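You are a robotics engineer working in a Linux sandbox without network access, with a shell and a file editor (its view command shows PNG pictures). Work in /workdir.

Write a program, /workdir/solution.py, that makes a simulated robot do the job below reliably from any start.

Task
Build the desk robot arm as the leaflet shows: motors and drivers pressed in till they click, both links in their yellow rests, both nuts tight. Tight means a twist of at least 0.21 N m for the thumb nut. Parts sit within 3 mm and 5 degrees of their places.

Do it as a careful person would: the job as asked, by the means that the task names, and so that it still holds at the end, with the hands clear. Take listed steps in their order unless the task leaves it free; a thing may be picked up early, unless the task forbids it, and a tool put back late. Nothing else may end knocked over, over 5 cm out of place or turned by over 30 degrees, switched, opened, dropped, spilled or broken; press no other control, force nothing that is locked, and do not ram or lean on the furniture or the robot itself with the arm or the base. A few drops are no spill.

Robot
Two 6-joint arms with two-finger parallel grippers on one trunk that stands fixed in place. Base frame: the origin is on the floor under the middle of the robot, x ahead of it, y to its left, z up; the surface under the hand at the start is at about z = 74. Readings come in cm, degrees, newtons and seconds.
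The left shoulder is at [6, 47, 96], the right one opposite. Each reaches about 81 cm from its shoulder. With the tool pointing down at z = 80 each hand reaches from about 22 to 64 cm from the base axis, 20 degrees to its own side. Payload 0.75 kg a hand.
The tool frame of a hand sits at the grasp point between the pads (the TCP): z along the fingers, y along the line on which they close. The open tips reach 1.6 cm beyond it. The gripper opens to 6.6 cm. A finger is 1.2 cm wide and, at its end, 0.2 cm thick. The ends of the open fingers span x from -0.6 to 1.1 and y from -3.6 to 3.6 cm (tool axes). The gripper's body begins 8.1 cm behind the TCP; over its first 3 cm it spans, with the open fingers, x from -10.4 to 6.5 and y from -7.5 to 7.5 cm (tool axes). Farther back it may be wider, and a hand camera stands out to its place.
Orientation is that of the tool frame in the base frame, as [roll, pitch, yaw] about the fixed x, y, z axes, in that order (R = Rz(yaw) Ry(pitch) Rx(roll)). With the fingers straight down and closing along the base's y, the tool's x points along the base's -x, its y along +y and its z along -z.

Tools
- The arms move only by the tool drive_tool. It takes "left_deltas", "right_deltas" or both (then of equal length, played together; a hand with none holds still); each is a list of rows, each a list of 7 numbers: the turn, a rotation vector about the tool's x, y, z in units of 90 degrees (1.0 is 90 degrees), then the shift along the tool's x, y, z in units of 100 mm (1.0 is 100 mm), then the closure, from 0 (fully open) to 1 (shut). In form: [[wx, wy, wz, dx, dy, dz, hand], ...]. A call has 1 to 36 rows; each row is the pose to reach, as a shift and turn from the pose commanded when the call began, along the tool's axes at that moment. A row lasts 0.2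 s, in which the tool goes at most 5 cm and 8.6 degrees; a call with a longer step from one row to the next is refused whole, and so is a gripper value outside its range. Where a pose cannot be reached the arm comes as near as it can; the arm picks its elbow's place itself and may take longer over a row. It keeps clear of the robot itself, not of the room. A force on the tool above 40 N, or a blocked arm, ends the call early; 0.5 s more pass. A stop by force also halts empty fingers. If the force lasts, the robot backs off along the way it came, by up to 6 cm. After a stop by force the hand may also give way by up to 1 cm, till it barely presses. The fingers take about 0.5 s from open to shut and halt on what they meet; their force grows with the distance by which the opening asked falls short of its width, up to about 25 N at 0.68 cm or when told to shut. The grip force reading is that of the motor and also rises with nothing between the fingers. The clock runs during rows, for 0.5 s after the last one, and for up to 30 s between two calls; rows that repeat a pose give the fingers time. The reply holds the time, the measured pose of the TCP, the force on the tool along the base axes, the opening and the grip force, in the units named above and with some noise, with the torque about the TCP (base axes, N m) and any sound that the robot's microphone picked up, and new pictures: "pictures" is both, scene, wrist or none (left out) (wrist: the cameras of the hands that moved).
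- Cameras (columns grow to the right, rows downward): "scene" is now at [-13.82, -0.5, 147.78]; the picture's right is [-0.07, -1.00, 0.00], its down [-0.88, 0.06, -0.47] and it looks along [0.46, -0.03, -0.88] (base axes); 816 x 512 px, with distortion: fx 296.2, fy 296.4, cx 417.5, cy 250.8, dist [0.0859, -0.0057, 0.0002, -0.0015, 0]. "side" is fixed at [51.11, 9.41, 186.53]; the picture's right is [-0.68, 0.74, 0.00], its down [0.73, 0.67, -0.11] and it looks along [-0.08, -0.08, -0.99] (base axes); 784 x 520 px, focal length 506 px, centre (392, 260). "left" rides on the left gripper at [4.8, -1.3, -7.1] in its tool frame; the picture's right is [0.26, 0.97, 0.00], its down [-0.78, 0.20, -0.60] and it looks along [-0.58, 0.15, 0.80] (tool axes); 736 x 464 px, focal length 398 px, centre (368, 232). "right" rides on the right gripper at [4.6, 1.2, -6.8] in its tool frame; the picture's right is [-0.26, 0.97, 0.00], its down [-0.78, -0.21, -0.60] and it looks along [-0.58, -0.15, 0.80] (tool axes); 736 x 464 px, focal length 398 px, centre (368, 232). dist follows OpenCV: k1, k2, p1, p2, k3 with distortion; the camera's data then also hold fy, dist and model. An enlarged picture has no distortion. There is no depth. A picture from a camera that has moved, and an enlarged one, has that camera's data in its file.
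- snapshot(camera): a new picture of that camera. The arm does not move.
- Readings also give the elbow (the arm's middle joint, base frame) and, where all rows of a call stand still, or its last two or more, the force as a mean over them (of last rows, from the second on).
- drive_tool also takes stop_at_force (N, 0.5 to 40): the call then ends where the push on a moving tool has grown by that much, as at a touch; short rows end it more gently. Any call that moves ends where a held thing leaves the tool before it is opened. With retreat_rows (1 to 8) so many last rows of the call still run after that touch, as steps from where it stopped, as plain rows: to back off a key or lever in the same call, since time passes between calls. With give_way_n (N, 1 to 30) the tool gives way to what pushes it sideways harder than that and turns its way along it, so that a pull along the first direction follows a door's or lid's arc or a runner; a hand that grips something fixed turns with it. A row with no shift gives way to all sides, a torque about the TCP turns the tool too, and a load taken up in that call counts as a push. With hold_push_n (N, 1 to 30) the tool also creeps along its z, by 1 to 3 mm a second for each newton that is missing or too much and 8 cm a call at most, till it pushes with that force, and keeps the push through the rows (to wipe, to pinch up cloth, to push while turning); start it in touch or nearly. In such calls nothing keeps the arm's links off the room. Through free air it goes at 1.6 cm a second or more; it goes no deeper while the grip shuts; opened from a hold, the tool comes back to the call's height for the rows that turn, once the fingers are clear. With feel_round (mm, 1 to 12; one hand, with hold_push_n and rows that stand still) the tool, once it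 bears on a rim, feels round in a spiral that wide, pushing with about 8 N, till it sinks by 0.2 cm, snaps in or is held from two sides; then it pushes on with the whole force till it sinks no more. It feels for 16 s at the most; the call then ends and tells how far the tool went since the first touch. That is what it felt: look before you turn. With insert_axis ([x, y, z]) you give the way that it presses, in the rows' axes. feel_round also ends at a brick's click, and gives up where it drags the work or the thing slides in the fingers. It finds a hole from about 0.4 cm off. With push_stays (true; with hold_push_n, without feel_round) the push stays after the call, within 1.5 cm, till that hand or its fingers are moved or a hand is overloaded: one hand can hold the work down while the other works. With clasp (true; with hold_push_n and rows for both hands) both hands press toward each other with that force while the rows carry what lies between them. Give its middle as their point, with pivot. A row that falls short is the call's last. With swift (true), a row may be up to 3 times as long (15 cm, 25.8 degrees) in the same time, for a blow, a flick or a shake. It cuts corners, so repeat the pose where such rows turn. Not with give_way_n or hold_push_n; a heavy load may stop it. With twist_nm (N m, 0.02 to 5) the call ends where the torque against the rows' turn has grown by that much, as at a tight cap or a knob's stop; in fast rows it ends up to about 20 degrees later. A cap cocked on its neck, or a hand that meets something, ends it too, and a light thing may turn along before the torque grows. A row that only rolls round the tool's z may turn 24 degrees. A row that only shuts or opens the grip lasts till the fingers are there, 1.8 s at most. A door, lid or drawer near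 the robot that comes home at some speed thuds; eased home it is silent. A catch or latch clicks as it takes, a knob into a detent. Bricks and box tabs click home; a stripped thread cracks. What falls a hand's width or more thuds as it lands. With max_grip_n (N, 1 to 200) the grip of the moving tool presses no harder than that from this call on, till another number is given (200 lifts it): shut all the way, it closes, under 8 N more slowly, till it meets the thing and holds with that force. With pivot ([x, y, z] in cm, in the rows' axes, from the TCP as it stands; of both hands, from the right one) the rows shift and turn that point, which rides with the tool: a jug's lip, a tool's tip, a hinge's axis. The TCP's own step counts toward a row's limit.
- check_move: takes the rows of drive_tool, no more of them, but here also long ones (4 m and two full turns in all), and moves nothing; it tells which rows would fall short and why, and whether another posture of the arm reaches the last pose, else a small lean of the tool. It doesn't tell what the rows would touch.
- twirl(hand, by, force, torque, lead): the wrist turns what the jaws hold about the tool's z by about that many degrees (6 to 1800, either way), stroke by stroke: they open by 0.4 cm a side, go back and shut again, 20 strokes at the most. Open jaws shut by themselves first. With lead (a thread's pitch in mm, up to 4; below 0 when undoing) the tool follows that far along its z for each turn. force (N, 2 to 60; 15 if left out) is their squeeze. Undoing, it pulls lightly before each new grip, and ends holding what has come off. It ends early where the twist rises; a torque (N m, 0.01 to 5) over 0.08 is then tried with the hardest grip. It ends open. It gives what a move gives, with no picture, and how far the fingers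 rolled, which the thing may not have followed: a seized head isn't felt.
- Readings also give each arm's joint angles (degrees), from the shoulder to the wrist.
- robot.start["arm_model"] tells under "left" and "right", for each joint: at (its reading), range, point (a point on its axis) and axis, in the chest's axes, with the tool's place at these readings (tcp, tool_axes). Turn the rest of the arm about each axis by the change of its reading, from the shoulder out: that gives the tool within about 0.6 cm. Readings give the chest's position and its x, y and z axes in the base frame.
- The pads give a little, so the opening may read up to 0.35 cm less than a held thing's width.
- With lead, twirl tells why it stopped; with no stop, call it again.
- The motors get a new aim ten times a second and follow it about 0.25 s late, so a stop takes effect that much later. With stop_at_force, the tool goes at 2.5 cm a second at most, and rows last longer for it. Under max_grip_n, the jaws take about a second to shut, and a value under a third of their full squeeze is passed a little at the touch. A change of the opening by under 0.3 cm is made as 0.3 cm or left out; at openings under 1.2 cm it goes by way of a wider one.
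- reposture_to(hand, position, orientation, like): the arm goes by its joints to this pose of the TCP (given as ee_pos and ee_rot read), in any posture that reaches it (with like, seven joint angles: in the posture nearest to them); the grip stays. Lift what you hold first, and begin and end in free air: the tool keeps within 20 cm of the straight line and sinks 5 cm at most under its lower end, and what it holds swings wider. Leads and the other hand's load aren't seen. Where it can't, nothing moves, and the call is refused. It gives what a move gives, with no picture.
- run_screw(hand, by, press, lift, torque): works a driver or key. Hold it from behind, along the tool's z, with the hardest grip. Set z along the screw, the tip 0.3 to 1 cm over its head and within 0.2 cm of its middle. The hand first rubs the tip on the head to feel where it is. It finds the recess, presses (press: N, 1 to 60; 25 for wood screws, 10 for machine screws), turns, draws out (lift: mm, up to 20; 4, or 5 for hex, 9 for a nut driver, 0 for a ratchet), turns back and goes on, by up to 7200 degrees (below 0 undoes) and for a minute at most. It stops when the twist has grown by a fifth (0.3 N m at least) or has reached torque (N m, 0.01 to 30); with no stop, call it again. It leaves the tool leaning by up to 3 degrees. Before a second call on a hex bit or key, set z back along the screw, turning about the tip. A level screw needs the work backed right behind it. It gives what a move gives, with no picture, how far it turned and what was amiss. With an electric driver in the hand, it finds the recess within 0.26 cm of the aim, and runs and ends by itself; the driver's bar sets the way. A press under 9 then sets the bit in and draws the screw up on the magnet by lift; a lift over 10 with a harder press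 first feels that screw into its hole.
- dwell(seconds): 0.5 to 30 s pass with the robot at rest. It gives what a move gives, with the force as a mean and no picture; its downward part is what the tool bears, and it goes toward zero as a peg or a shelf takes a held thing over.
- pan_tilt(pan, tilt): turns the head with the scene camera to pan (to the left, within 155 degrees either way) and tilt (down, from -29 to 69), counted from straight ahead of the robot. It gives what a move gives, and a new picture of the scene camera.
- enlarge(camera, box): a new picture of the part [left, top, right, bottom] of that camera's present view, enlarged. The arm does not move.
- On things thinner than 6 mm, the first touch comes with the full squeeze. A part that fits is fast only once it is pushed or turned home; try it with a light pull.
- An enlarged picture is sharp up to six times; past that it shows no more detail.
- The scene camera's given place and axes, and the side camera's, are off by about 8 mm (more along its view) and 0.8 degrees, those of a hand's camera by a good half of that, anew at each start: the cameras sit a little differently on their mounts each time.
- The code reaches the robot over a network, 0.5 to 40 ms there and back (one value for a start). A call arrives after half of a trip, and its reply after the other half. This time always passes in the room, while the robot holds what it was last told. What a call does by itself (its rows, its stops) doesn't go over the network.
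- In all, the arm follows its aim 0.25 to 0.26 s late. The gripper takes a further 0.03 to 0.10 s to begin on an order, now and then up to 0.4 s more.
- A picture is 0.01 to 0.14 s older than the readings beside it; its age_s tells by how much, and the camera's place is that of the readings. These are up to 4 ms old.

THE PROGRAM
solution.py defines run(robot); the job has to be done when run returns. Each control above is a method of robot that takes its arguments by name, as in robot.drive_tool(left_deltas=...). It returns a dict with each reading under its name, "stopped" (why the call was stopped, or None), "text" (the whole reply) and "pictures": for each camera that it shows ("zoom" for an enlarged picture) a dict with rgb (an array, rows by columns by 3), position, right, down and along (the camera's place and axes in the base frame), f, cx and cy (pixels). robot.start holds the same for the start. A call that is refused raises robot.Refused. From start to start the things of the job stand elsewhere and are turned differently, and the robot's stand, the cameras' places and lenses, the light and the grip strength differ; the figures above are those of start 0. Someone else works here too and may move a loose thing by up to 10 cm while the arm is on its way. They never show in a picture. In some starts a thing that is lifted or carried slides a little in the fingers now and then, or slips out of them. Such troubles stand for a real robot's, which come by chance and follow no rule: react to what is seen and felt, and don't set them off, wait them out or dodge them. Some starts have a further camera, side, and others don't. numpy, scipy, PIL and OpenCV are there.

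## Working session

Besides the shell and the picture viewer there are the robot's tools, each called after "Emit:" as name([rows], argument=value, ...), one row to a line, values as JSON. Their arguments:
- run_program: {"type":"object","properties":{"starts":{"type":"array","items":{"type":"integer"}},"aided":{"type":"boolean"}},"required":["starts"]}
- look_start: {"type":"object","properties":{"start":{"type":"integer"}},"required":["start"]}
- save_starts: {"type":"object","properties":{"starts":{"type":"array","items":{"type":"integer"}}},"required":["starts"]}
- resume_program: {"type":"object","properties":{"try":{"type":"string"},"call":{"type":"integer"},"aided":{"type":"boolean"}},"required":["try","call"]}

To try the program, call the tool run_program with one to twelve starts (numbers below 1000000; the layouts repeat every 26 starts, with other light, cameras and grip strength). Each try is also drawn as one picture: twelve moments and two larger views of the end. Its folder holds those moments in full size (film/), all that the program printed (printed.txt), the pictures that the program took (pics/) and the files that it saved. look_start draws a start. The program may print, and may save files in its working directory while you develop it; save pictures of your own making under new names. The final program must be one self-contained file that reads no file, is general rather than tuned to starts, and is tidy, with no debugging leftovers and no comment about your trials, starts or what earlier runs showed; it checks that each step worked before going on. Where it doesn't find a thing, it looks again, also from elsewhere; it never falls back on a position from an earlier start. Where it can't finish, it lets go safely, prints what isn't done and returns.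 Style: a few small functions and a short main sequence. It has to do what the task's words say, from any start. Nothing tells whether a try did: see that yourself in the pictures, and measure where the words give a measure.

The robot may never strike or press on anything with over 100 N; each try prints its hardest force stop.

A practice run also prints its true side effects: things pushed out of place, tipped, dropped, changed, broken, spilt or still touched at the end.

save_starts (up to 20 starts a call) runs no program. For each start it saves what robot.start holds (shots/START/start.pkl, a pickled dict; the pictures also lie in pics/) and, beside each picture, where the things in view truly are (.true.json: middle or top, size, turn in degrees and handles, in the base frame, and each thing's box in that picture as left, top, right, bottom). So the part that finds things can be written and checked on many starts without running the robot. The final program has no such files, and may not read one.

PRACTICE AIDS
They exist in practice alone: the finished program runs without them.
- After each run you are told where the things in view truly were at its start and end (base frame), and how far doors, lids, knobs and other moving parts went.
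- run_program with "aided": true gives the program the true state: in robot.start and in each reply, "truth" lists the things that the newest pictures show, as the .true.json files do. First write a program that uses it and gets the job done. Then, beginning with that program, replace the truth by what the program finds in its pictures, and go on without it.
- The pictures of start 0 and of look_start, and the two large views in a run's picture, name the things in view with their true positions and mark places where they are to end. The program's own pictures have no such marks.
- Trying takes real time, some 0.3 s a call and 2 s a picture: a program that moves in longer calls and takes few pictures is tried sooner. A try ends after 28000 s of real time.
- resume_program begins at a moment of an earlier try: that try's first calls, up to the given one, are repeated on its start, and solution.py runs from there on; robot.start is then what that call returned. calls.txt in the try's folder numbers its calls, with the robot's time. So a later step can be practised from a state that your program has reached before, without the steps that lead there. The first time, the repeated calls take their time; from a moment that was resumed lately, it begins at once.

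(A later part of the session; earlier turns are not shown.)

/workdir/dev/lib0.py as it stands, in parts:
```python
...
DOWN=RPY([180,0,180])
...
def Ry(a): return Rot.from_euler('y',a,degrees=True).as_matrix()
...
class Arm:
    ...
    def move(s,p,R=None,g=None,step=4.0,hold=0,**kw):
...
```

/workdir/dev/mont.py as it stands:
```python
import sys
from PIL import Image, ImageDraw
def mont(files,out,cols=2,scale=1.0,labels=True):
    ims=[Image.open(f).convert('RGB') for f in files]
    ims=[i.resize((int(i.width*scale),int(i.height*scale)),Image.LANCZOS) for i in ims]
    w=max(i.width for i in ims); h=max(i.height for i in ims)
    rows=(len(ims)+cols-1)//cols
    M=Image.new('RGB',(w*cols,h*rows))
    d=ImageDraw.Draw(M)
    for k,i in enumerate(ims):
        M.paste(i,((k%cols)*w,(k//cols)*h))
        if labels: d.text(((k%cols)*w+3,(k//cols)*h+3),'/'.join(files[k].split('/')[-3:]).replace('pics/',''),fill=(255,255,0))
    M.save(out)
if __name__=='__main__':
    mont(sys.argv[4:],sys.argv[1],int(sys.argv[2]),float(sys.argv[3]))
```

View /tmp/m.png

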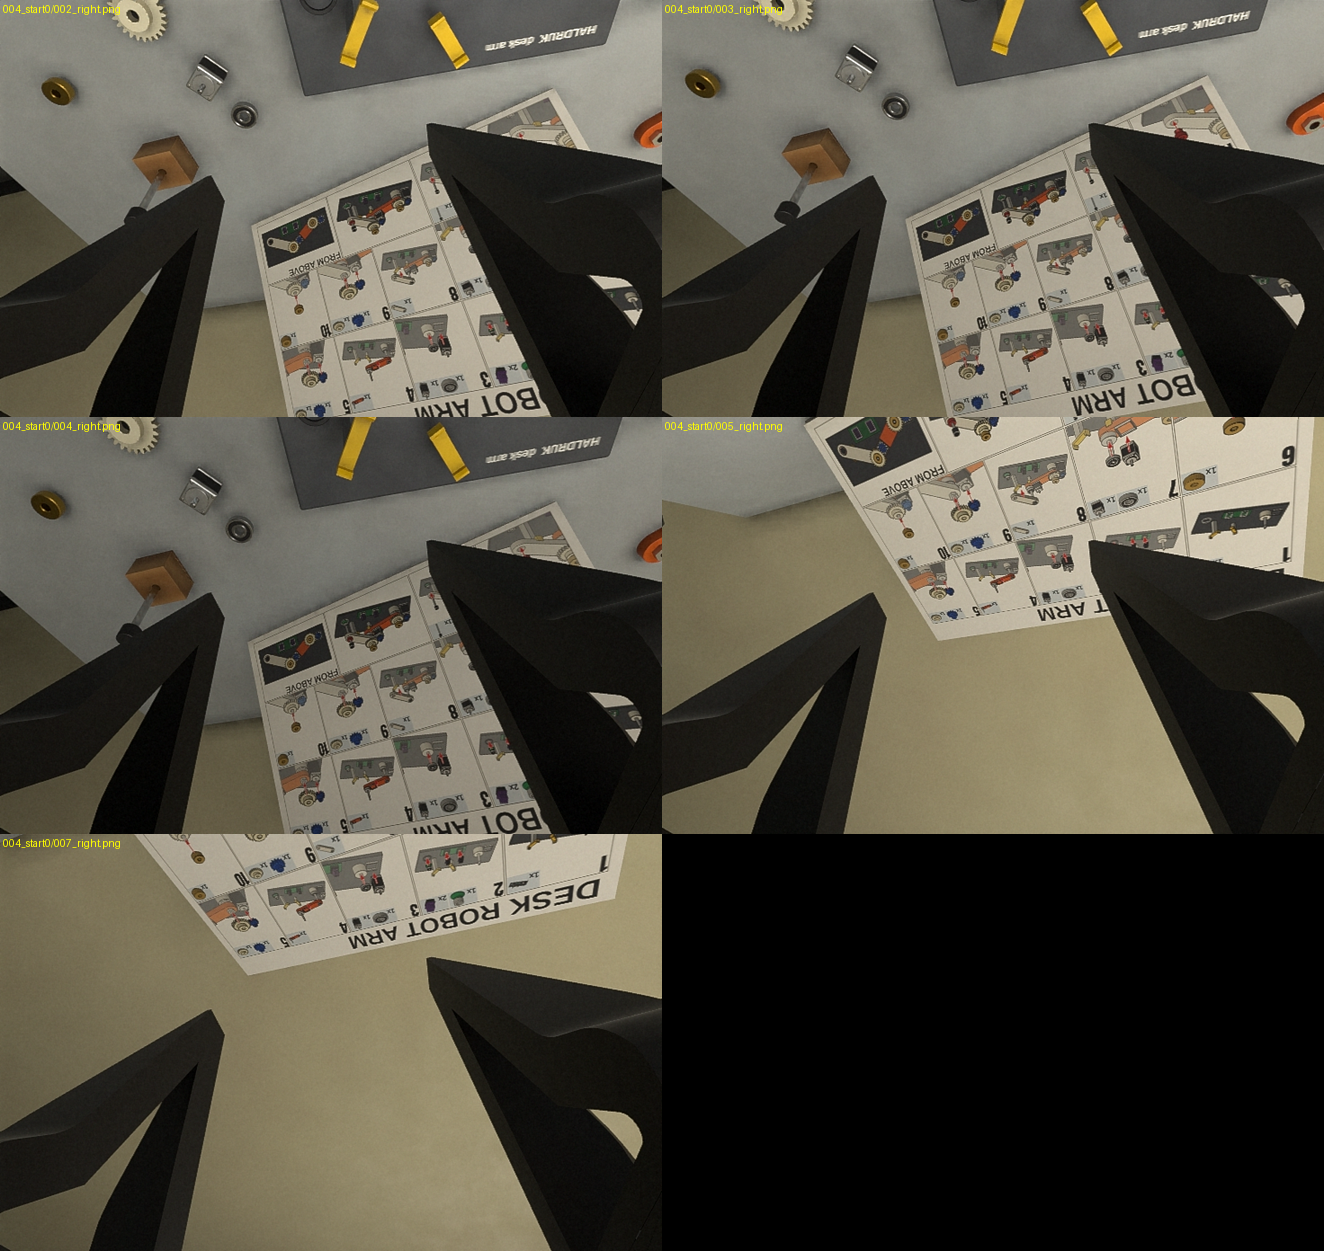

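```bash
cd /workdir; cat dev/lib0.py > solution.py; cat >> solution.py <<'EOF'
def run(robot):
    L=Arm(robot,'left'); R=Arm(robot,'right')
    L.move([30,40,108])
    r=R.move([42,-8,103],Ry(-45)@DOWN,pictures='wrist')
    print(r['text'])
    r=R.move([44,-6,106],Ry(-50)@DOWN,pictures='wrist')
    print(r['text'])
    for j in range(2):
        for i in range(3):
            robot.enlarge(camera='right',box=[180+i*130,0+j*90,180+i*130+184,j*90+116])
EOF
```

```text
(no output)
```

Emit:
run_program(starts=[0], aided=true)

```text
start 0: the program ran to its end; ended at 5 s after 9 calls; force stops 0; side effects: none; picture: runs/005_start0/film.png
truly, at the start (base frame, cm): arm base middle [50.3, 0.5, 78.7], turned -94.0 degrees; upper arm link middle [67.9, 28.3, 78.0], turned 121.0 degrees; forearm link middle [33.8, -33.0, 75.0], turned -104.0 degrees; ball bearing middle [53.4, 43.4, 74.4], turned -86.0 degrees; large gear middle [33.7, 29.6, 74.9], turned 90.0 degrees; small gear middle [36.8, 8.9, 74.8], turned -77.0 degrees; ball bearing middle [56.8, -22.5, 74.4], turned 69.0 degrees; large gear middle [44.3, -27.6, 74.9], turned -169.0 degrees; small gear middle [32.1, -5.5, 74.8], turned -11.0 degrees; suction cup middle [32.8, 14.7, 75.2], turned 9.0 degrees; guide bush middle [38.6, -14.8, 75.2], turned -81.0 degrees; lift rod middle [59.9, -34.0, 80.2], turned -90.0 degrees; tall motor middle [53.2, 19.0, 77.1], turned 177.0 degrees; short motor middle [51.3, -23.8, 76.4], turned 125.0 degrees; thumb nut middle [66.4, 39.4, 74.8], turned 83.0 degrees; motor driver middle [29.7, 1.6, 75.2], turned -31.0 degrees
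truly, at the end (base frame, cm): arm base middle [50.3, 0.5, 78.7], turned -94.0 degrees; upper arm link middle [67.9, 28.3, 78.0], turned 121.0 degrees; forearm link middle [33.8, -33.0, 75.0], turned -104.0 degrees; ball bearing middle [53.4, 43.4, 74.4], turned -86.0 degrees; large gear middle [33.7, 29.6, 74.9], turned 90.0 degrees; small gear middle [36.8, 8.9, 74.8], turned -77.0 degrees; ball bearing middle [56.8, -22.5, 74.4], turned 69.0 degrees; large gear middle [44.3, -27.6, 74.9], turned -169.0 degrees; small gear middle [32.1, -5.5, 74.8], turned -11.0 degrees; suction cup middle [32.8, 14.7, 75.2], turned 9.0 degrees; guide bush middle [38.6, -14.8, 75.2], turned -81.0 degrees; lift rod middle [59.9, -34.0, 80.2], turned -90.0 degrees; tall motor middle [53.2, 19.0, 77.1], turned 177.0 degrees; short motor middle [51.3, -23.8, 76.4], turned 125.0 degrees; thumb nut middle [66.4, 39.4, 74.8], turned 83.0 degrees; motor driver middle [29.7, 1.6, 75.2], turned -31.0 degrees
t: 3.7
left_ee_pos: [30.33, 39.94, 107.73]
left_ee_rot: [179.9, -0.7, 179.9]
left_wrist_force: [4.7, -2.3, 1.2]
left_moment: [-0.02, -0.15, 0.01]
left_opening: 6.61
left_grip_force: 0.1
left_joint angles: [16.1, -19.4, 0.0, 106.7, 0.1, 93.5, 16.0]
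left_elbow: [1.79, 48.19, 126.31]
right_ee_pos: [41.9, -8.18, 103.7]
right_ee_rot: [178.8, 45.0, 178.9]
right_wrist_force: [1.7, 1.5, 3.0]
right_moment: [-0.08, 0.07, -0.13]
right_opening: 6.61
right_grip_force: 0.0
right_joint angles: [60.6, 17.7, 0.0, 81.8, -43.7, 62.3, 76.0]
right_elbow: [13.32, -34.1, 122.81]
right joints allow a turn about the tool's z of: [100.0, -250.0]
chest position: [-0.01, 0.0, 95.99]
chest axes: [[1.0, 0.0, 0.0], [0.0, 1.0, 0.0], [0.0, 0.0, 1.0]]
head pan, tilt: [-4.2, 62.2]
t: 4.7
left_ee_pos: [30.32, 39.98, 107.72]
left_ee_rot: [179.9, -0.8, 179.9]
left_wrist_force: [4.9, -1.3, 1.2]
left_moment: [0.02, -0.19, 0.03]
left_opening: 6.61
left_grip_force: 0.1
left_joint angles: [16.1, -19.5, 0.0, 106.7, 0.1, 93.5, 16.0]
left_elbow: [1.79, 48.19, 126.31]
right_ee_pos: [43.82, -6.25, 106.2]
right_ee_rot: [178.8, 49.6, 178.9]
right_wrist_force: [-3.4, -8.2, -3.3]
right_moment: [0.16, 0.02, 0.11]
right_opening: 6.61
right_grip_force: 0.1
right_joint angles: [60.9, 21.6, 0.0, 73.3, -47.1, 64.6, 74.6]
right_elbow: [14.08, -32.52, 121.7]
right joints allow a turn about the tool's z of: [100.0, -250.0]
chest position: [-0.01, 0.0, 95.99]
chest axes: [[1.0, 0.0, 0.0], [0.0, 1.0, 0.0], [0.0, 0.0, 1.0]]
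head pan, tilt: [-4.2, 62.2]
```

```bash
cd /workdir; ls runs/005_start0/pics; python3 -c "
from PIL import Image
import glob
fs=sorted(glob.glob('runs/005_start0/pics/00[2-9]*.png'))
for f in fs: Image.open(f).rotate(180).save('/tmp/r_'+f.split('/')[-1])
"; python3 dev/mont.py /tmp/m.png 2 1 /tmp/r_00*.png
```

```text
000_left.json
000_left.png
000_right.json
000_right.png
000_scene.json
000_scene.png
000_side.json
000_side.png
002_right.json
002_right.png
003_right.json
003_right.png
004_zoom.json
004_zoom.png
005_zoom.json
005_zoom.png
006_zoom.json
006_zoom.png
007_zoom.json
007_zoom.png
008_zoom.json
008_zoom.png
009_zoom.json
009_zoom.png
```

View /tmp/m.png

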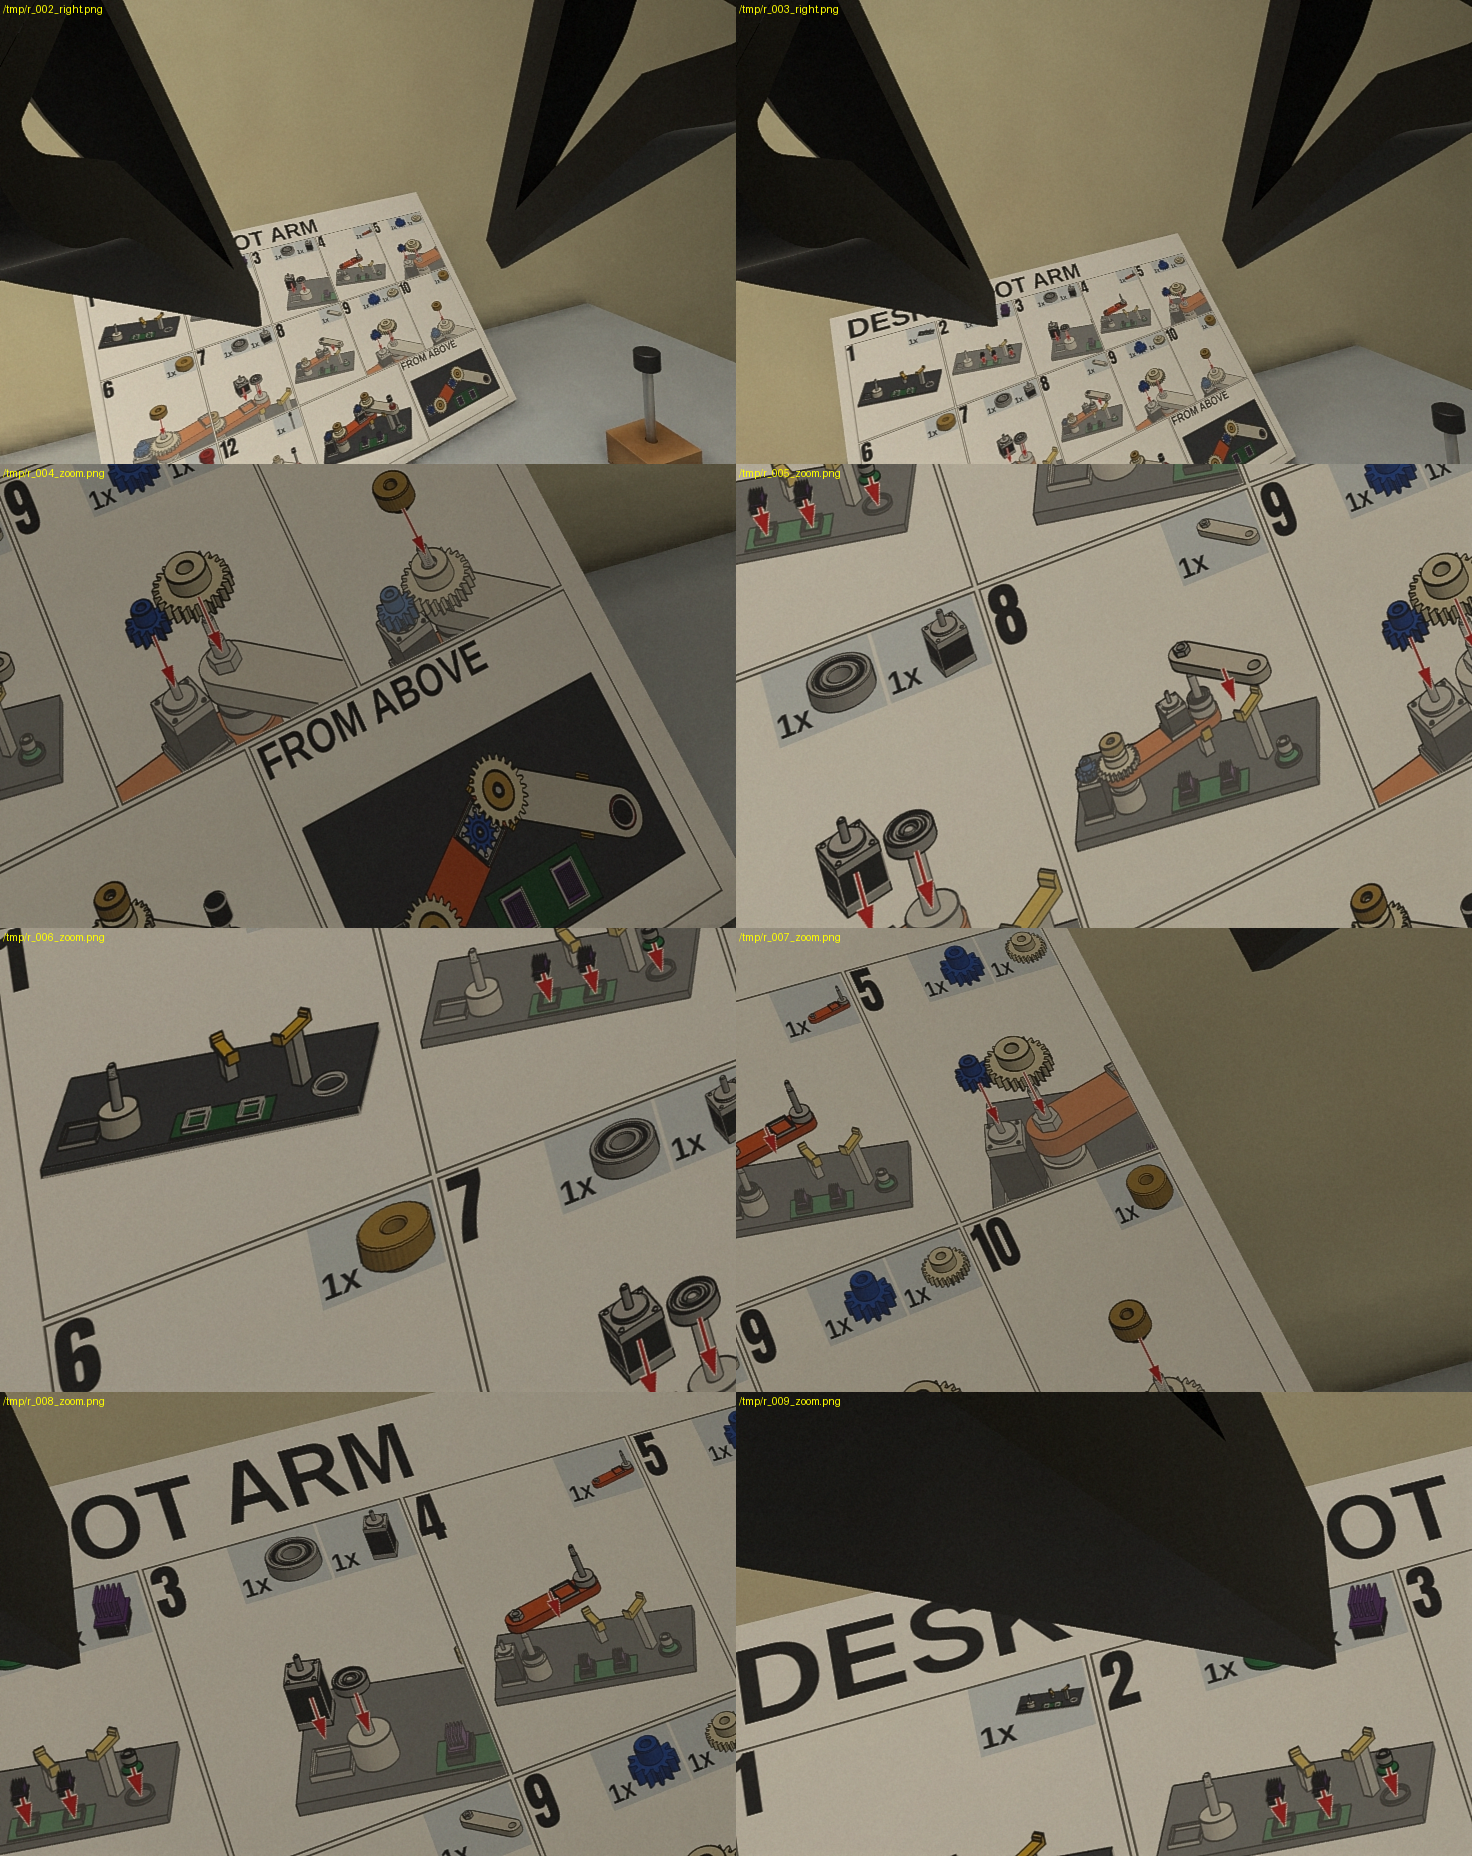

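```bash
cd /workdir; cat dev/lib0.py > solution.py; cat >> solution.py <<'EOF'
def run(robot):
    L=Arm(robot,'left'); R=Arm(robot,'right')
    L.move([30,40,108])
    r=R.move([44,-6,100],Ry(-30)@DOWN)
    r=R.move([51,-5,98],Ry(-35)@DOWN,pictures='wrist')
    print(r['text'])
    for j in range(2):
        for i in range(3):
            robot.enlarge(camera='right',box=[180+i*150,0+j*90,180+i*150+184,j*90+116])
EOF
```

```text
(no output)
```

Emit:
run_program(starts=[0], aided=true)

```text
start 0: the program ran to its end; ended at 5 s after 9 calls; force stops 0; side effects: none; picture: runs/006_start0/film.png
truly, at the start (base frame, cm): arm base middle [50.3, 0.5, 78.7], turned -94.0 degrees; upper arm link middle [67.9, 28.3, 78.0], turned 121.0 degrees; forearm link middle [33.8, -33.0, 75.0], turned -104.0 degrees; ball bearing middle [53.4, 43.4, 74.4], turned -86.0 degrees; large gear middle [33.7, 29.6, 74.9], turned 90.0 degrees; small gear middle [36.8, 8.9, 74.8], turned -77.0 degrees; ball bearing middle [56.8, -22.5, 74.4], turned 69.0 degrees; large gear middle [44.3, -27.6, 74.9], turned -169.0 degrees; small gear middle [32.1, -5.5, 74.8], turned -11.0 degrees; suction cup middle [32.8, 14.7, 75.2], turned 9.0 degrees; guide bush middle [38.6, -14.8, 75.2], turned -81.0 degrees; lift rod middle [59.9, -34.0, 80.2], turned -90.0 degrees; tall motor middle [53.2, 19.0, 77.1], turned 177.0 degrees; short motor middle [51.3, -23.8, 76.4], turned 125.0 degrees; thumb nut middle [66.4, 39.4, 74.8], turned 83.0 degrees; motor driver middle [29.7, 1.6, 75.2], turned -31.0 degrees
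truly, at the end (base frame, cm): arm base middle [50.3, 0.5, 78.7], turned -94.0 degrees; upper arm link middle [67.9, 28.3, 78.0], turned 121.0 degrees; forearm link middle [33.8, -33.0, 75.0], turned -104.0 degrees; ball bearing middle [53.4, 43.4, 74.4], turned -86.0 degrees; large gear middle [33.7, 29.6, 74.9], turned 90.0 degrees; small gear middle [36.8, 8.9, 74.8], turned -77.0 degrees; ball bearing middle [56.8, -22.5, 74.4], turned 69.0 degrees; large gear middle [44.3, -27.6, 74.9], turned -169.0 degrees; small gear middle [32.1, -5.5, 74.8], turned -11.0 degrees; suction cup middle [32.8, 14.7, 75.2], turned 9.0 degrees; guide bush middle [38.6, -14.8, 75.2], turned -81.0 degrees; lift rod middle [59.9, -34.0, 80.2], turned -90.0 degrees; tall motor middle [53.2, 19.0, 77.1], turned 177.0 degrees; short motor middle [51.3, -23.8, 76.4], turned 125.0 degrees; thumb nut middle [66.4, 39.4, 74.8], turned 83.0 degrees; motor driver middle [29.7, 1.6, 75.2], turned -31.0 degrees
t: 4.3
left_ee_pos: [30.29, 39.99, 107.73]
left_ee_rot: [-180.0, -0.7, -179.9]
left_wrist_force: [5.9, -2.0, 2.1]
left_moment: [0.01, -0.17, 0.02]
left_opening: 6.61
left_grip_force: 0.1
left_joint angles: [16.0, -19.5, 0.0, 106.8, 0.2, 93.5, 16.1]
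left_elbow: [1.79, 48.19, 126.31]
right_ee_pos: [50.59, -5.26, 98.23]
right_ee_rot: [180.0, 34.5, 179.8]
right_wrist_force: [-7.1, -8.6, -2.4]
right_moment: [-0.08, 0.19, -0.1]
right_opening: 6.61
right_grip_force: 0.1
right_joint angles: [51.5, 38.8, 0.0, 53.0, -28.7, 67.8, 57.8]
right_elbow: [20.61, -28.7, 115.61]
right joints allow a turn about the tool's z of: [110.0, -230.0]
chest position: [-0.01, 0.0, 95.99]
chest axes: [[1.0, 0.0, 0.0], [0.0, 1.0, 0.0], [0.0, 0.0, 1.0]]
head pan, tilt: [-4.2, 62.2]
```

```bash
cd /workdir; rm /tmp/r_*; python3 -c "
from PIL import Image
import glob
fs=sorted(glob.glob('runs/006_start0/pics/00[2-9]*.png'))
for f in fs: Image.open(f).rotate(180).save('/tmp/r_'+f.split('/')[-1])
"; python3 dev/mont.py /tmp/m.png 2 1 /tmp/r_00*.png
```

```text
(no output)
```

View /tmp/m.png

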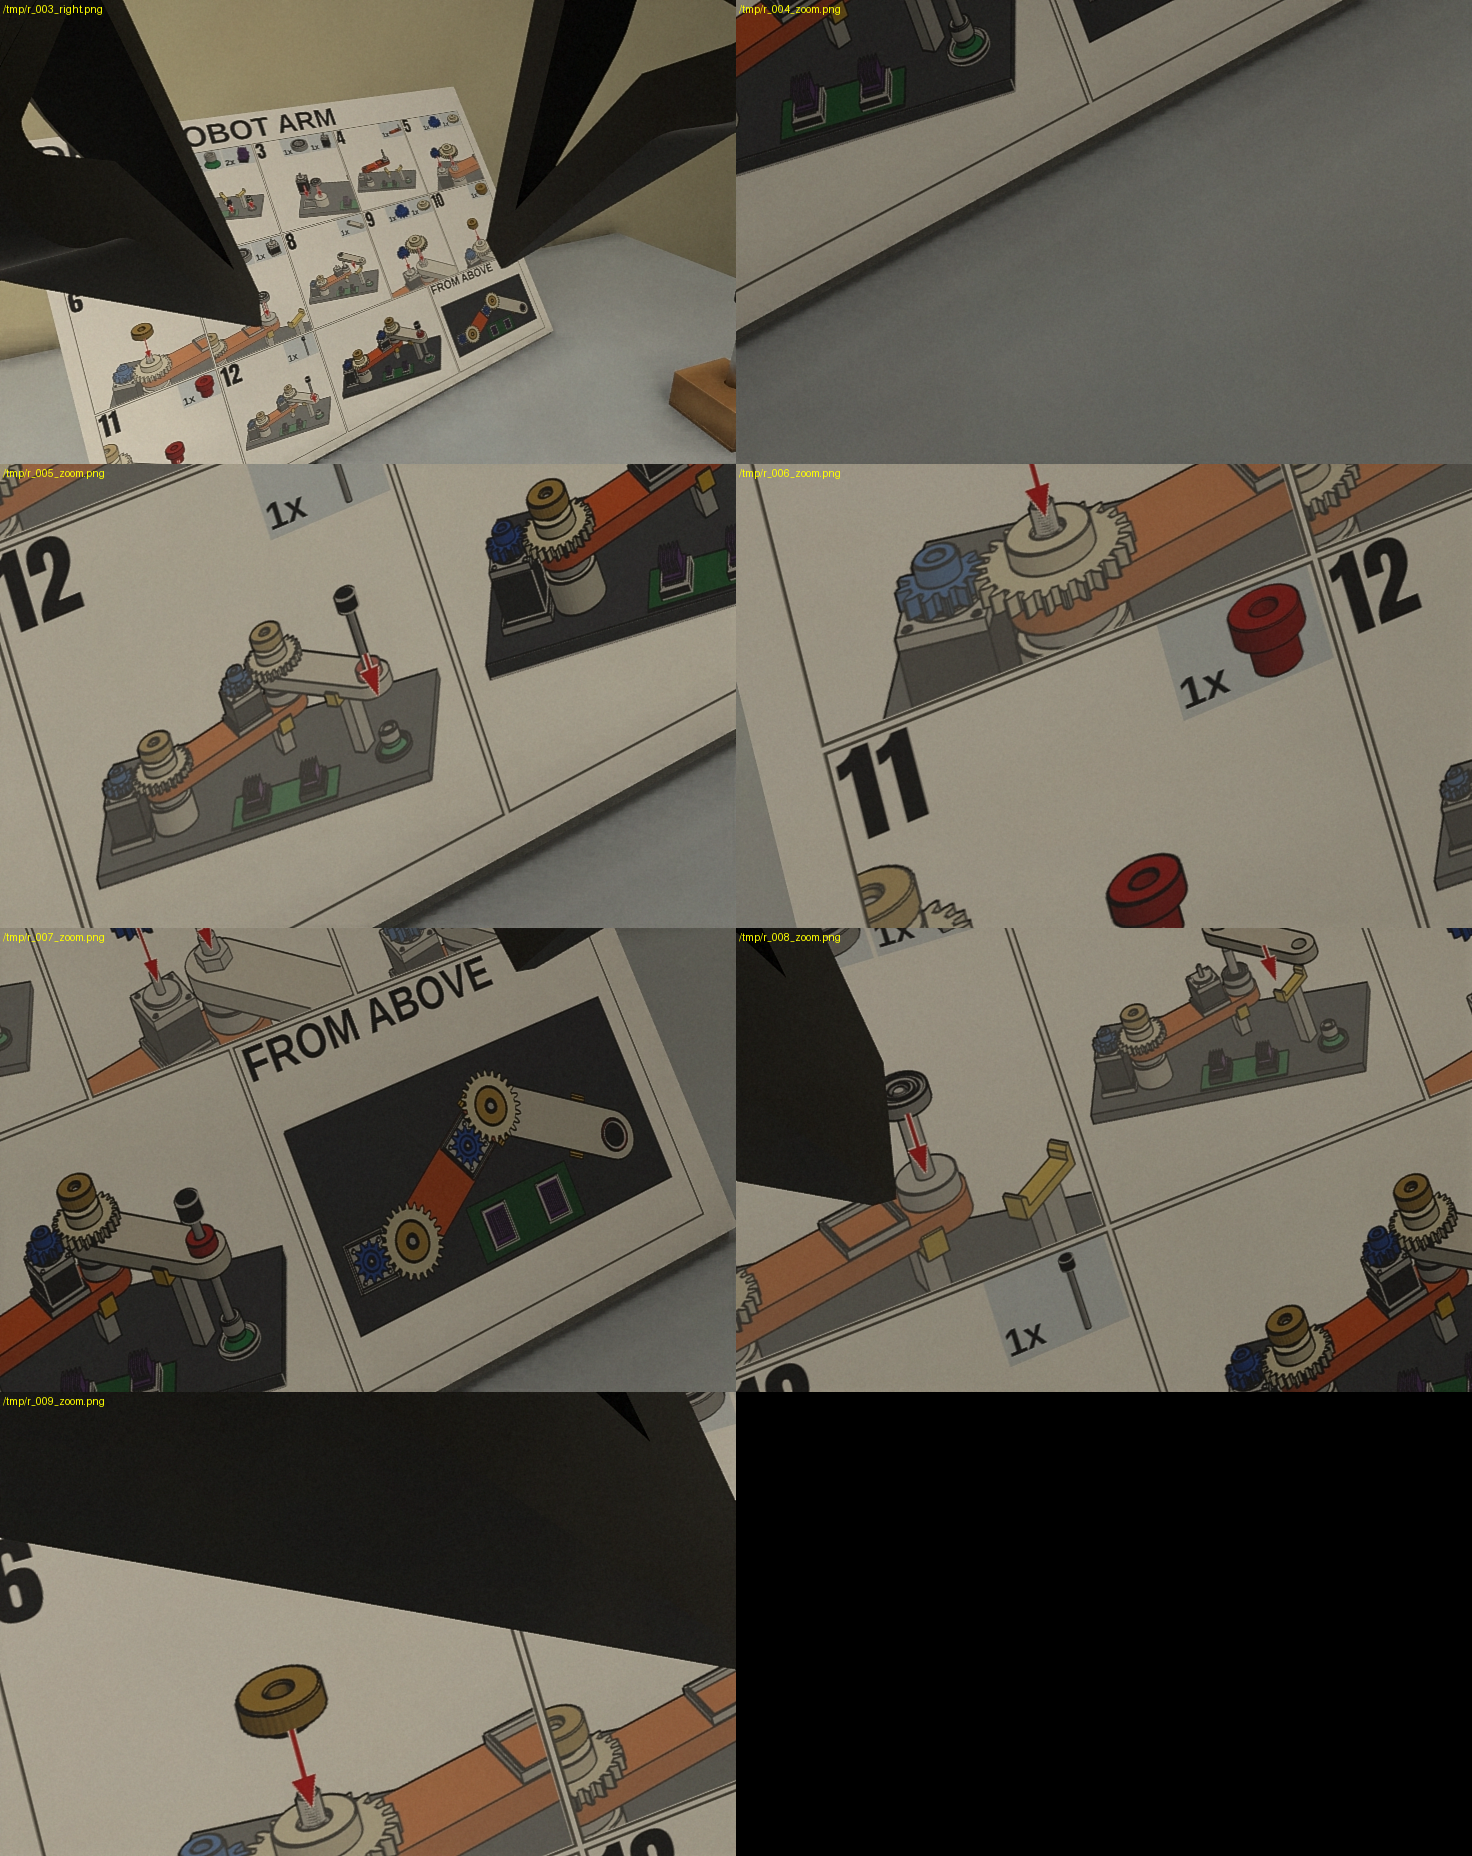

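```bash
cd /workdir; cat > dev/layouts.py <<'EOF'
import json,glob,pickle,numpy as np
import sys
for s in range(26):
    th={}
    for f in glob.glob(f'shots/{s}/pics/*.true.json'):
        for t in json.load(open(f))['things']:
            th[(t['name'],tuple(t['centre']))]=t
    st=pickle.load(open(f'shots/{s}/start.pkl','rb'))
    b=[t for t in th.values() if t['name']=='arm base'][0]
    print(s,len(th),'side' in st['pictures'],'base',b['centre'],b['yaw'],b['size'],'chest',st['chest position'],'tableZ',b['foot_top_z'][0], st['head pan, tilt'])
    out=[]
    for (n,c),t in sorted(th.items()):
        if n=='arm base': continue
        dl=np.hypot(c[0]-6,c[1]-47); dr=np.hypot(c[0]-6,c[1]+47)
        out.append(f"{''.join(w[:3] for w in n.split())}({c[0]:.0f},{c[1]:.0f}{'L' if dl<59 else ''}{'R' if dr<59 else ''}{'!%.0f'%min(dl,dr) if min(dl,dr)>=59 else ''})")
    print('   ',' '.join(out))
EOF
python3 dev/layouts.py
```

```text
0 16 True base [50.3, 0.5, 78.7] -94.0 [30.0, 14.0, 9.4] chest [-0.01, 0.0, 95.99] tableZ 74.0 [-4.2, 62.2]
    balbea(53,43L) balbea(57,-22R) forlin(34,-33R) guibus(39,-15R) largea(34,30L) largea(44,-28R) lifrod(60,-34R) motdri(30,2LR) shomot(51,-24R) smagea(32,-6LR) smagea(37,9L) succup(33,15L) talmot(53,19L) thunut(66,39!61) upparmlin(68,28!65)
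1 16 True base [57.1, 1.3, 78.7] 102.0 [30.0, 14.0, 9.4] chest [0.01, -0.02, 96.01] tableZ 74.0 [-13.2, 59.4]
    balbea(32,11L) balbea(75,-44!69) forlin(46,-43R) guibus(45,-25R) largea(37,23L) largea(64,-35!59) lifrod(56,-38R) motdri(50,29L) shomot(56,-26R) smagea(35,0LR) smagea(51,22L) succup(44,-6R) talmot(67,42!61) thunut(40,13L) upparmlin(66,33!62)
2 16 True base [48.0, 3.5, 78.7] -97.0 [30.0, 14.0, 9.4] chest [0.01, -0.01, 96.0] tableZ 74.0 [10.4, 46.5]
    balbea(50,-22R) balbea(53,42L) forlin(72,-44!66) guibus(54,26L) largea(29,34L) largea(38,-34R) lifrod(65,-27!62) motdri(46,51L) shomot(44,-26R) smagea(34,-12R) smagea(64,34!60) succup(29,23L) talmot(62,-6!70) thunut(33,14L) upparmlin(51,35L)
3 16 True base [52.8, 2.5, 78.7] -84.0 [30.0, 14.0, 9.4] chest [0.0, 0.01, 96.0] tableZ 74.0 [9.1, 46.3]
    balbea(39,-13R) balbea(66,26!63) forlin(63,-28!60) guibus(44,23L) largea(36,26L) largea(38,-46R) lifrod(48,-31R) motdri(65,4!73) shomot(41,-3R) smagea(48,-17R) smagea(50,35L) succup(31,-13R) talmot(46,41L) thunut(51,28L) upparmlin(36,43L)
4 16 True base [51.9, -1.1, 78.7] 85.0 [30.0, 14.0, 9.4] chest [-0.01, 0.02, 96.0] tableZ 74.0 [6.7, 53.7]
    balbea(28,19L) balbea(33,-11R) forlin(35,-42R) guibus(29,-25R) largea(49,34L) largea(50,-53R) lifrod(57,-34R) motdri(43,41L) shomot(37,-23R) smagea(36,-5R) smagea(36,10L) succup(35,3LR) talmot(50,19L) thunut(30,36L) upparmlin(60,43L)
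5 16 True base [52.3, 1.7, 78.7] -77.0 [30.0, 14.0, 9.4] chest [-0.01, 0.0, 96.01] tableZ 74.0 [-3.4, 61.3]
    balbea(28,-11R) balbea(42,42L) forlin(69,-26!66) guibus(35,9L) largea(40,30L) largea(41,-42R) lifrod(58,-37R) motdri(31,0LR) shomot(66,-34!61) smagea(46,-25R) smagea(52,52L) succup(30,16L) talmot(48,39L) thunut(28,41L) upparmlin(56,38L)
6 16 True base [44.1, -3.8, 78.7] -92.0 [30.0, 14.0, 9.4] chest [-0.03, -0.0, 95.99] tableZ 74.0 [-0.7, 50.5]
    balbea(30,4LR) balbea(31,34L) forlin(64,-38R) guibus(32,-20R) largea(32,21L) largea(38,-38R) lifrod(52,-41R) motdri(58,6!66) shomot(42,-27R) smagea(44,20L) smagea(59,-19!60) succup(31,10L) talmot(49,34L) thunut(42,31L) upparmlin(63,32!59)
7 16 True base [49.1, 3.7, 78.7] -91.0 [30.0, 14.0, 9.4] chest [0.0, -0.0, 96.0] tableZ 74.0 [-0.2, 49.8]
    balbea(46,-28R) balbea(50,26L) forlin(56,-26R) guibus(28,-6LR) largea(38,41L) largea(40,-40R) lifrod(64,-40R) motdri(30,14L) shomot(35,-33R) smagea(32,-19R) smagea(33,-2LR) succup(35,21L) talmot(36,12L) thunut(44,48L) upparmlin(62,37L)
8 16 True base [49.6, 14.9, 78.7] -87.0 [30.0, 14.0, 9.4] chest [-0.0, -0.01, 96.01] tableZ 74.0 [-3.7, 54.1]
    balbea(47,-39R) balbea(62,52L) forlin(51,-19R) guibus(35,-23R) largea(35,26L) largea(36,-16R) lifrod(56,-29R) motdri(43,35L) shomot(64,-25!62) smagea(53,-9!60) smagea(69,44!63) succup(38,5L) talmot(59,38L) thunut(42,46L) upparmlin(52,54L)
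9 16 True base [55.4, 14.5, 78.7] -94.0 [30.0, 14.0, 9.4] chest [0.0, -0.0, 96.0] tableZ 74.0 [3.4, 51.5]
    balbea(32,-11R) balbea(53,34L) forlin(41,-7R) guibus(47,35L) largea(43,-31R) largea(62,45L) lifrod(58,-23R) motdri(33,18L) shomot(53,-14R) smagea(32,30L) smagea(58,-42R) succup(35,11L) talmot(47,43L) thunut(40,60L) upparmlin(59,53L)
10 16 True base [43.5, -2.0, 78.7] -90.0 [30.0, 14.0, 9.4] chest [-0.01, -0.0, 96.01] tableZ 74.0 [3.7, 58.0]
    balbea(55,-5!65) balbea(57,-12!61) forlin(44,-25R) guibus(31,-5LR) largea(29,38L) largea(31,-37R) lifrod(41,-41R) motdri(28,3LR) shomot(41,-52R) smagea(23,-8LR) smagea(60,-39R) succup(31,29L) talmot(58,22L) thunut(46,37L) upparmlin(44,28L)
11 16 True base [48.5, -7.0, 78.7] -90.0 [30.0, 14.0, 9.4] chest [0.01, 0.01, 96.0] tableZ 74.0 [3.8, 57.4]
    balbea(36,-49R) balbea(57,12!62) forlin(48,-37R) guibus(28,-14R) largea(32,-41R) largea(44,22L) lifrod(63,-38R) motdri(27,13L) shomot(69,-41!63) smagea(34,36L) smagea(47,-26R) succup(37,-28R) talmot(35,19L) thunut(52,19L) upparmlin(60,26L)
12 16 True base [54.9, -3.8, 78.7] 96.0 [30.0, 14.0, 9.4] chest [-0.04, 0.01, 96.03] tableZ 74.0 [2.1, 49.3]
    balbea(40,-8R) balbea(42,13L) forlin(65,-32!61) guibus(47,17L) largea(46,-31R) largea(58,30L) lifrod(52,-50R) motdri(34,-14R) shomot(73,-43!67) smagea(33,7L) smagea(43,-1R) succup(34,-0LR) talmot(53,20L) thunut(71,37!65) upparmlin(52,42L)
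13 16 True base [55.4, -2.0, 78.7] -110.0 [30.0, 14.0, 9.4] chest [-0.02, -0.0, 96.0] tableZ 74.0 [2.8, 42.7]
    balbea(39,-16R) balbea(44,32L) forlin(56,-32R) guibus(33,24L) largea(46,-31R) largea(49,23L) lifrod(69,-38!63) motdri(40,-4R) shomot(68,-30!64) smagea(34,-10R) smagea(71,31!67) succup(42,18L) talmot(32,9L) thunut(56,39L) upparmlin(57,27L)
14 16 True base [48.5, 3.0, 78.7] -90.0 [30.0, 14.0, 9.4] chest [-0.01, 0.01, 96.0] tableZ 74.0 [-3.7, 42.0]
    balbea(33,4LR) balbea(61,1!72) forlin(49,-29R) guibus(53,-17R) largea(38,-20R) largea(61,11!66) lifrod(60,-30R) motdri(36,29L) shomot(42,-43R) smagea(30,-2LR) smagea(64,34!59) succup(36,13L) talmot(28,36L) thunut(56,25L) upparmlin(44,42L)
15 16 True base [47.2, 14.1, 78.7] -90.0 [30.0, 14.0, 9.4] chest [-0.01, -0.01, 96.01] tableZ 74.0 [14.2, 55.7]
    balbea(33,-1LR) balbea(48,39L) forlin(62,-20!62) guibus(34,6L) largea(31,22L) largea(37,-22R) lifrod(50,-24R) motdri(41,40L) shomot(33,12L) smagea(38,34L) smagea(40,-12R) succup(59,5!67) talmot(60,24L) thunut(57,38L) upparmlin(45,54L)
16 16 True base [51.5, 0.6, 78.7] -91.0 [30.0, 14.0, 9.4] chest [0.01, 0.01, 96.01] tableZ 74.0 [-9.3, 59.2]
    balbea(45,21L) balbea(68,-34!63) forlin(43,-44R) guibus(66,-9!71) largea(36,-12R) largea(41,37L) lifrod(56,-32R) motdri(50,21L) shomot(39,-32R) smagea(32,15L) smagea(49,-27R) succup(48,-32R) talmot(37,9L) thunut(66,45!61) upparmlin(74,31!69)
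17 16 True base [47.5, -9.7, 78.7] -92.0 [30.0, 14.0, 9.4] chest [0.01, 0.01, 96.0] tableZ 74.0 [-4.1, 47.6]
    balbea(60,10!65) balbea(60,-6!68) forlin(29,-40R) guibus(56,-43R) largea(38,31L) largea(47,-61R) lifrod(58,-37R) motdri(27,-17R) shomot(60,-22!59) smagea(36,-22R) smagea(43,-28R) succup(27,10L) talmot(45,23L) thunut(39,14L) upparmlin(54,16L)
18 16 True base [49.4, 4.8, 78.7] -94.0 [30.0, 14.0, 9.4] chest [-0.0, 0.01, 95.99] tableZ 74.0 [-1.5, 59.5]
    balbea(28,-19R) balbea(41,42L) forlin(35,-6R) guibus(54,26L) largea(46,-25R) largea(50,38L) lifrod(49,-38R) motdri(60,29L) shomot(72,-20!71) smagea(32,26L) smagea(38,8L) succup(37,20L) talmot(46,31L) thunut(34,38L) upparmlin(48,51L)
19 16 True base [48.1, -8.0, 78.7] -95.0 [30.0, 14.0, 9.4] chest [-0.02, 0.0, 96.0] tableZ 74.0 [8.8, 62.2]
    balbea(39,19L) balbea(62,-39R) forlin(48,-36R) guibus(61,-29R) largea(28,-17R) largea(37,26L) lifrod(62,-46R) motdri(30,-5LR) shomot(28,-25R) smagea(33,-10R) smagea(61,2!71) succup(38,11L) talmot(34,4LR) thunut(32,10L) upparmlin(58,33L)
20 16 True base [54.6, 2.9, 78.7] 89.0 [30.0, 14.0, 9.4] chest [0.0, -0.01, 96.01] tableZ 74.0 [-4.8, 52.1]
    balbea(32,-33R) balbea(46,50L) forlin(49,-26R) guibus(28,-28R) largea(37,34L) largea(74,-36!69) lifrod(49,-40R) motdri(29,15L) shomot(43,2L) smagea(31,-13R) smagea(51,46L) succup(47,25L) talmot(39,12L) thunut(44,41L) upparmlin(56,34L)
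21 16 True base [48.5, -2.0, 78.7] -90.0 [30.0, 14.0, 9.4] chest [0.01, 0.01, 96.01] tableZ 74.0 [-7.1, 64.3]
    balbea(41,-46R) balbea(42,34L) forlin(53,-28R) guibus(60,-18!61) largea(29,18L) largea(34,-11R) lifrod(60,-46R) motdri(61,1!72) shomot(39,-32R) smagea(34,-30R) smagea(43,24L) succup(27,-5LR) talmot(35,7L) thunut(58,17!60) upparmlin(56,36L)
22 16 True base [59.2, -15.2, 78.7] 85.0 [30.0, 14.0, 9.4] chest [0.01, 0.01, 95.99] tableZ 74.0 [-0.3, 53.1]
    balbea(34,-9R) balbea(65,12!69) forlin(48,-51R) guibus(50,-38R) largea(33,-39R) largea(56,33L) lifrod(71,-49!65) motdri(35,34L) shomot(57,-36R) smagea(39,7L) smagea(41,-40R) succup(34,-16R) talmot(47,39L) thunut(64,21!63) upparmlin(37,23L)
23 16 True base [50.0, -2.6, 78.7] 80.0 [30.0, 14.0, 9.4] chest [-0.0, 0.01, 96.0] tableZ 74.0 [12.3, 50.4]
    balbea(35,-20R) balbea(56,22L) forlin(43,-28R) guibus(30,5LR) largea(29,-35R) largea(31,29L) lifrod(44,-38R) motdri(45,22L) shomot(29,-14R) smagea(31,-4LR) smagea(36,4L) succup(30,-27R) talmot(31,16L) thunut(57,30L) upparmlin(46,37L)
24 16 True base [54.7, 2.9, 78.7] -79.0 [30.0, 14.0, 9.4] chest [-0.02, 0.02, 95.99] tableZ 74.0 [7.1, 40.0]
    balbea(41,-4R) balbea(51,41L) forlin(76,-26!73) guibus(50,25L) largea(34,34L) largea(39,-32R) lifrod(60,-32R) motdri(34,-12R) shomot(66,-40!61) smagea(47,35L) smagea(49,-23R) succup(38,7L) talmot(60,26L) thunut(35,22L) upparmlin(64,42L)
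25 16 True base [46.8, -2.2, 78.7] -88.0 [30.0, 14.0, 9.4] chest [0.01, 0.01, 95.98] tableZ 74.0 [-3.9, 58.3]
    balbea(59,6!67) balbea(62,-41R) forlin(51,-23R) guibus(33,-17R) largea(31,5LR) largea(32,-27R) lifrod(49,-44R) motdri(65,19!65) shomot(60,-8!67) smagea(33,33L) smagea(61,-17!63) succup(28,-6LR) talmot(52,26L) thunut(37,22L) upparmlin(53,36L)
```

```bash
cd /workdir; python3 dev/mont.py /tmp/m.png 3 0.75 $(for i in 1 2 3 4 5 6 7 8 9 10 11 12; do echo shots/$i/pics/000_scene.png; done)
```

```text
(no output)
```

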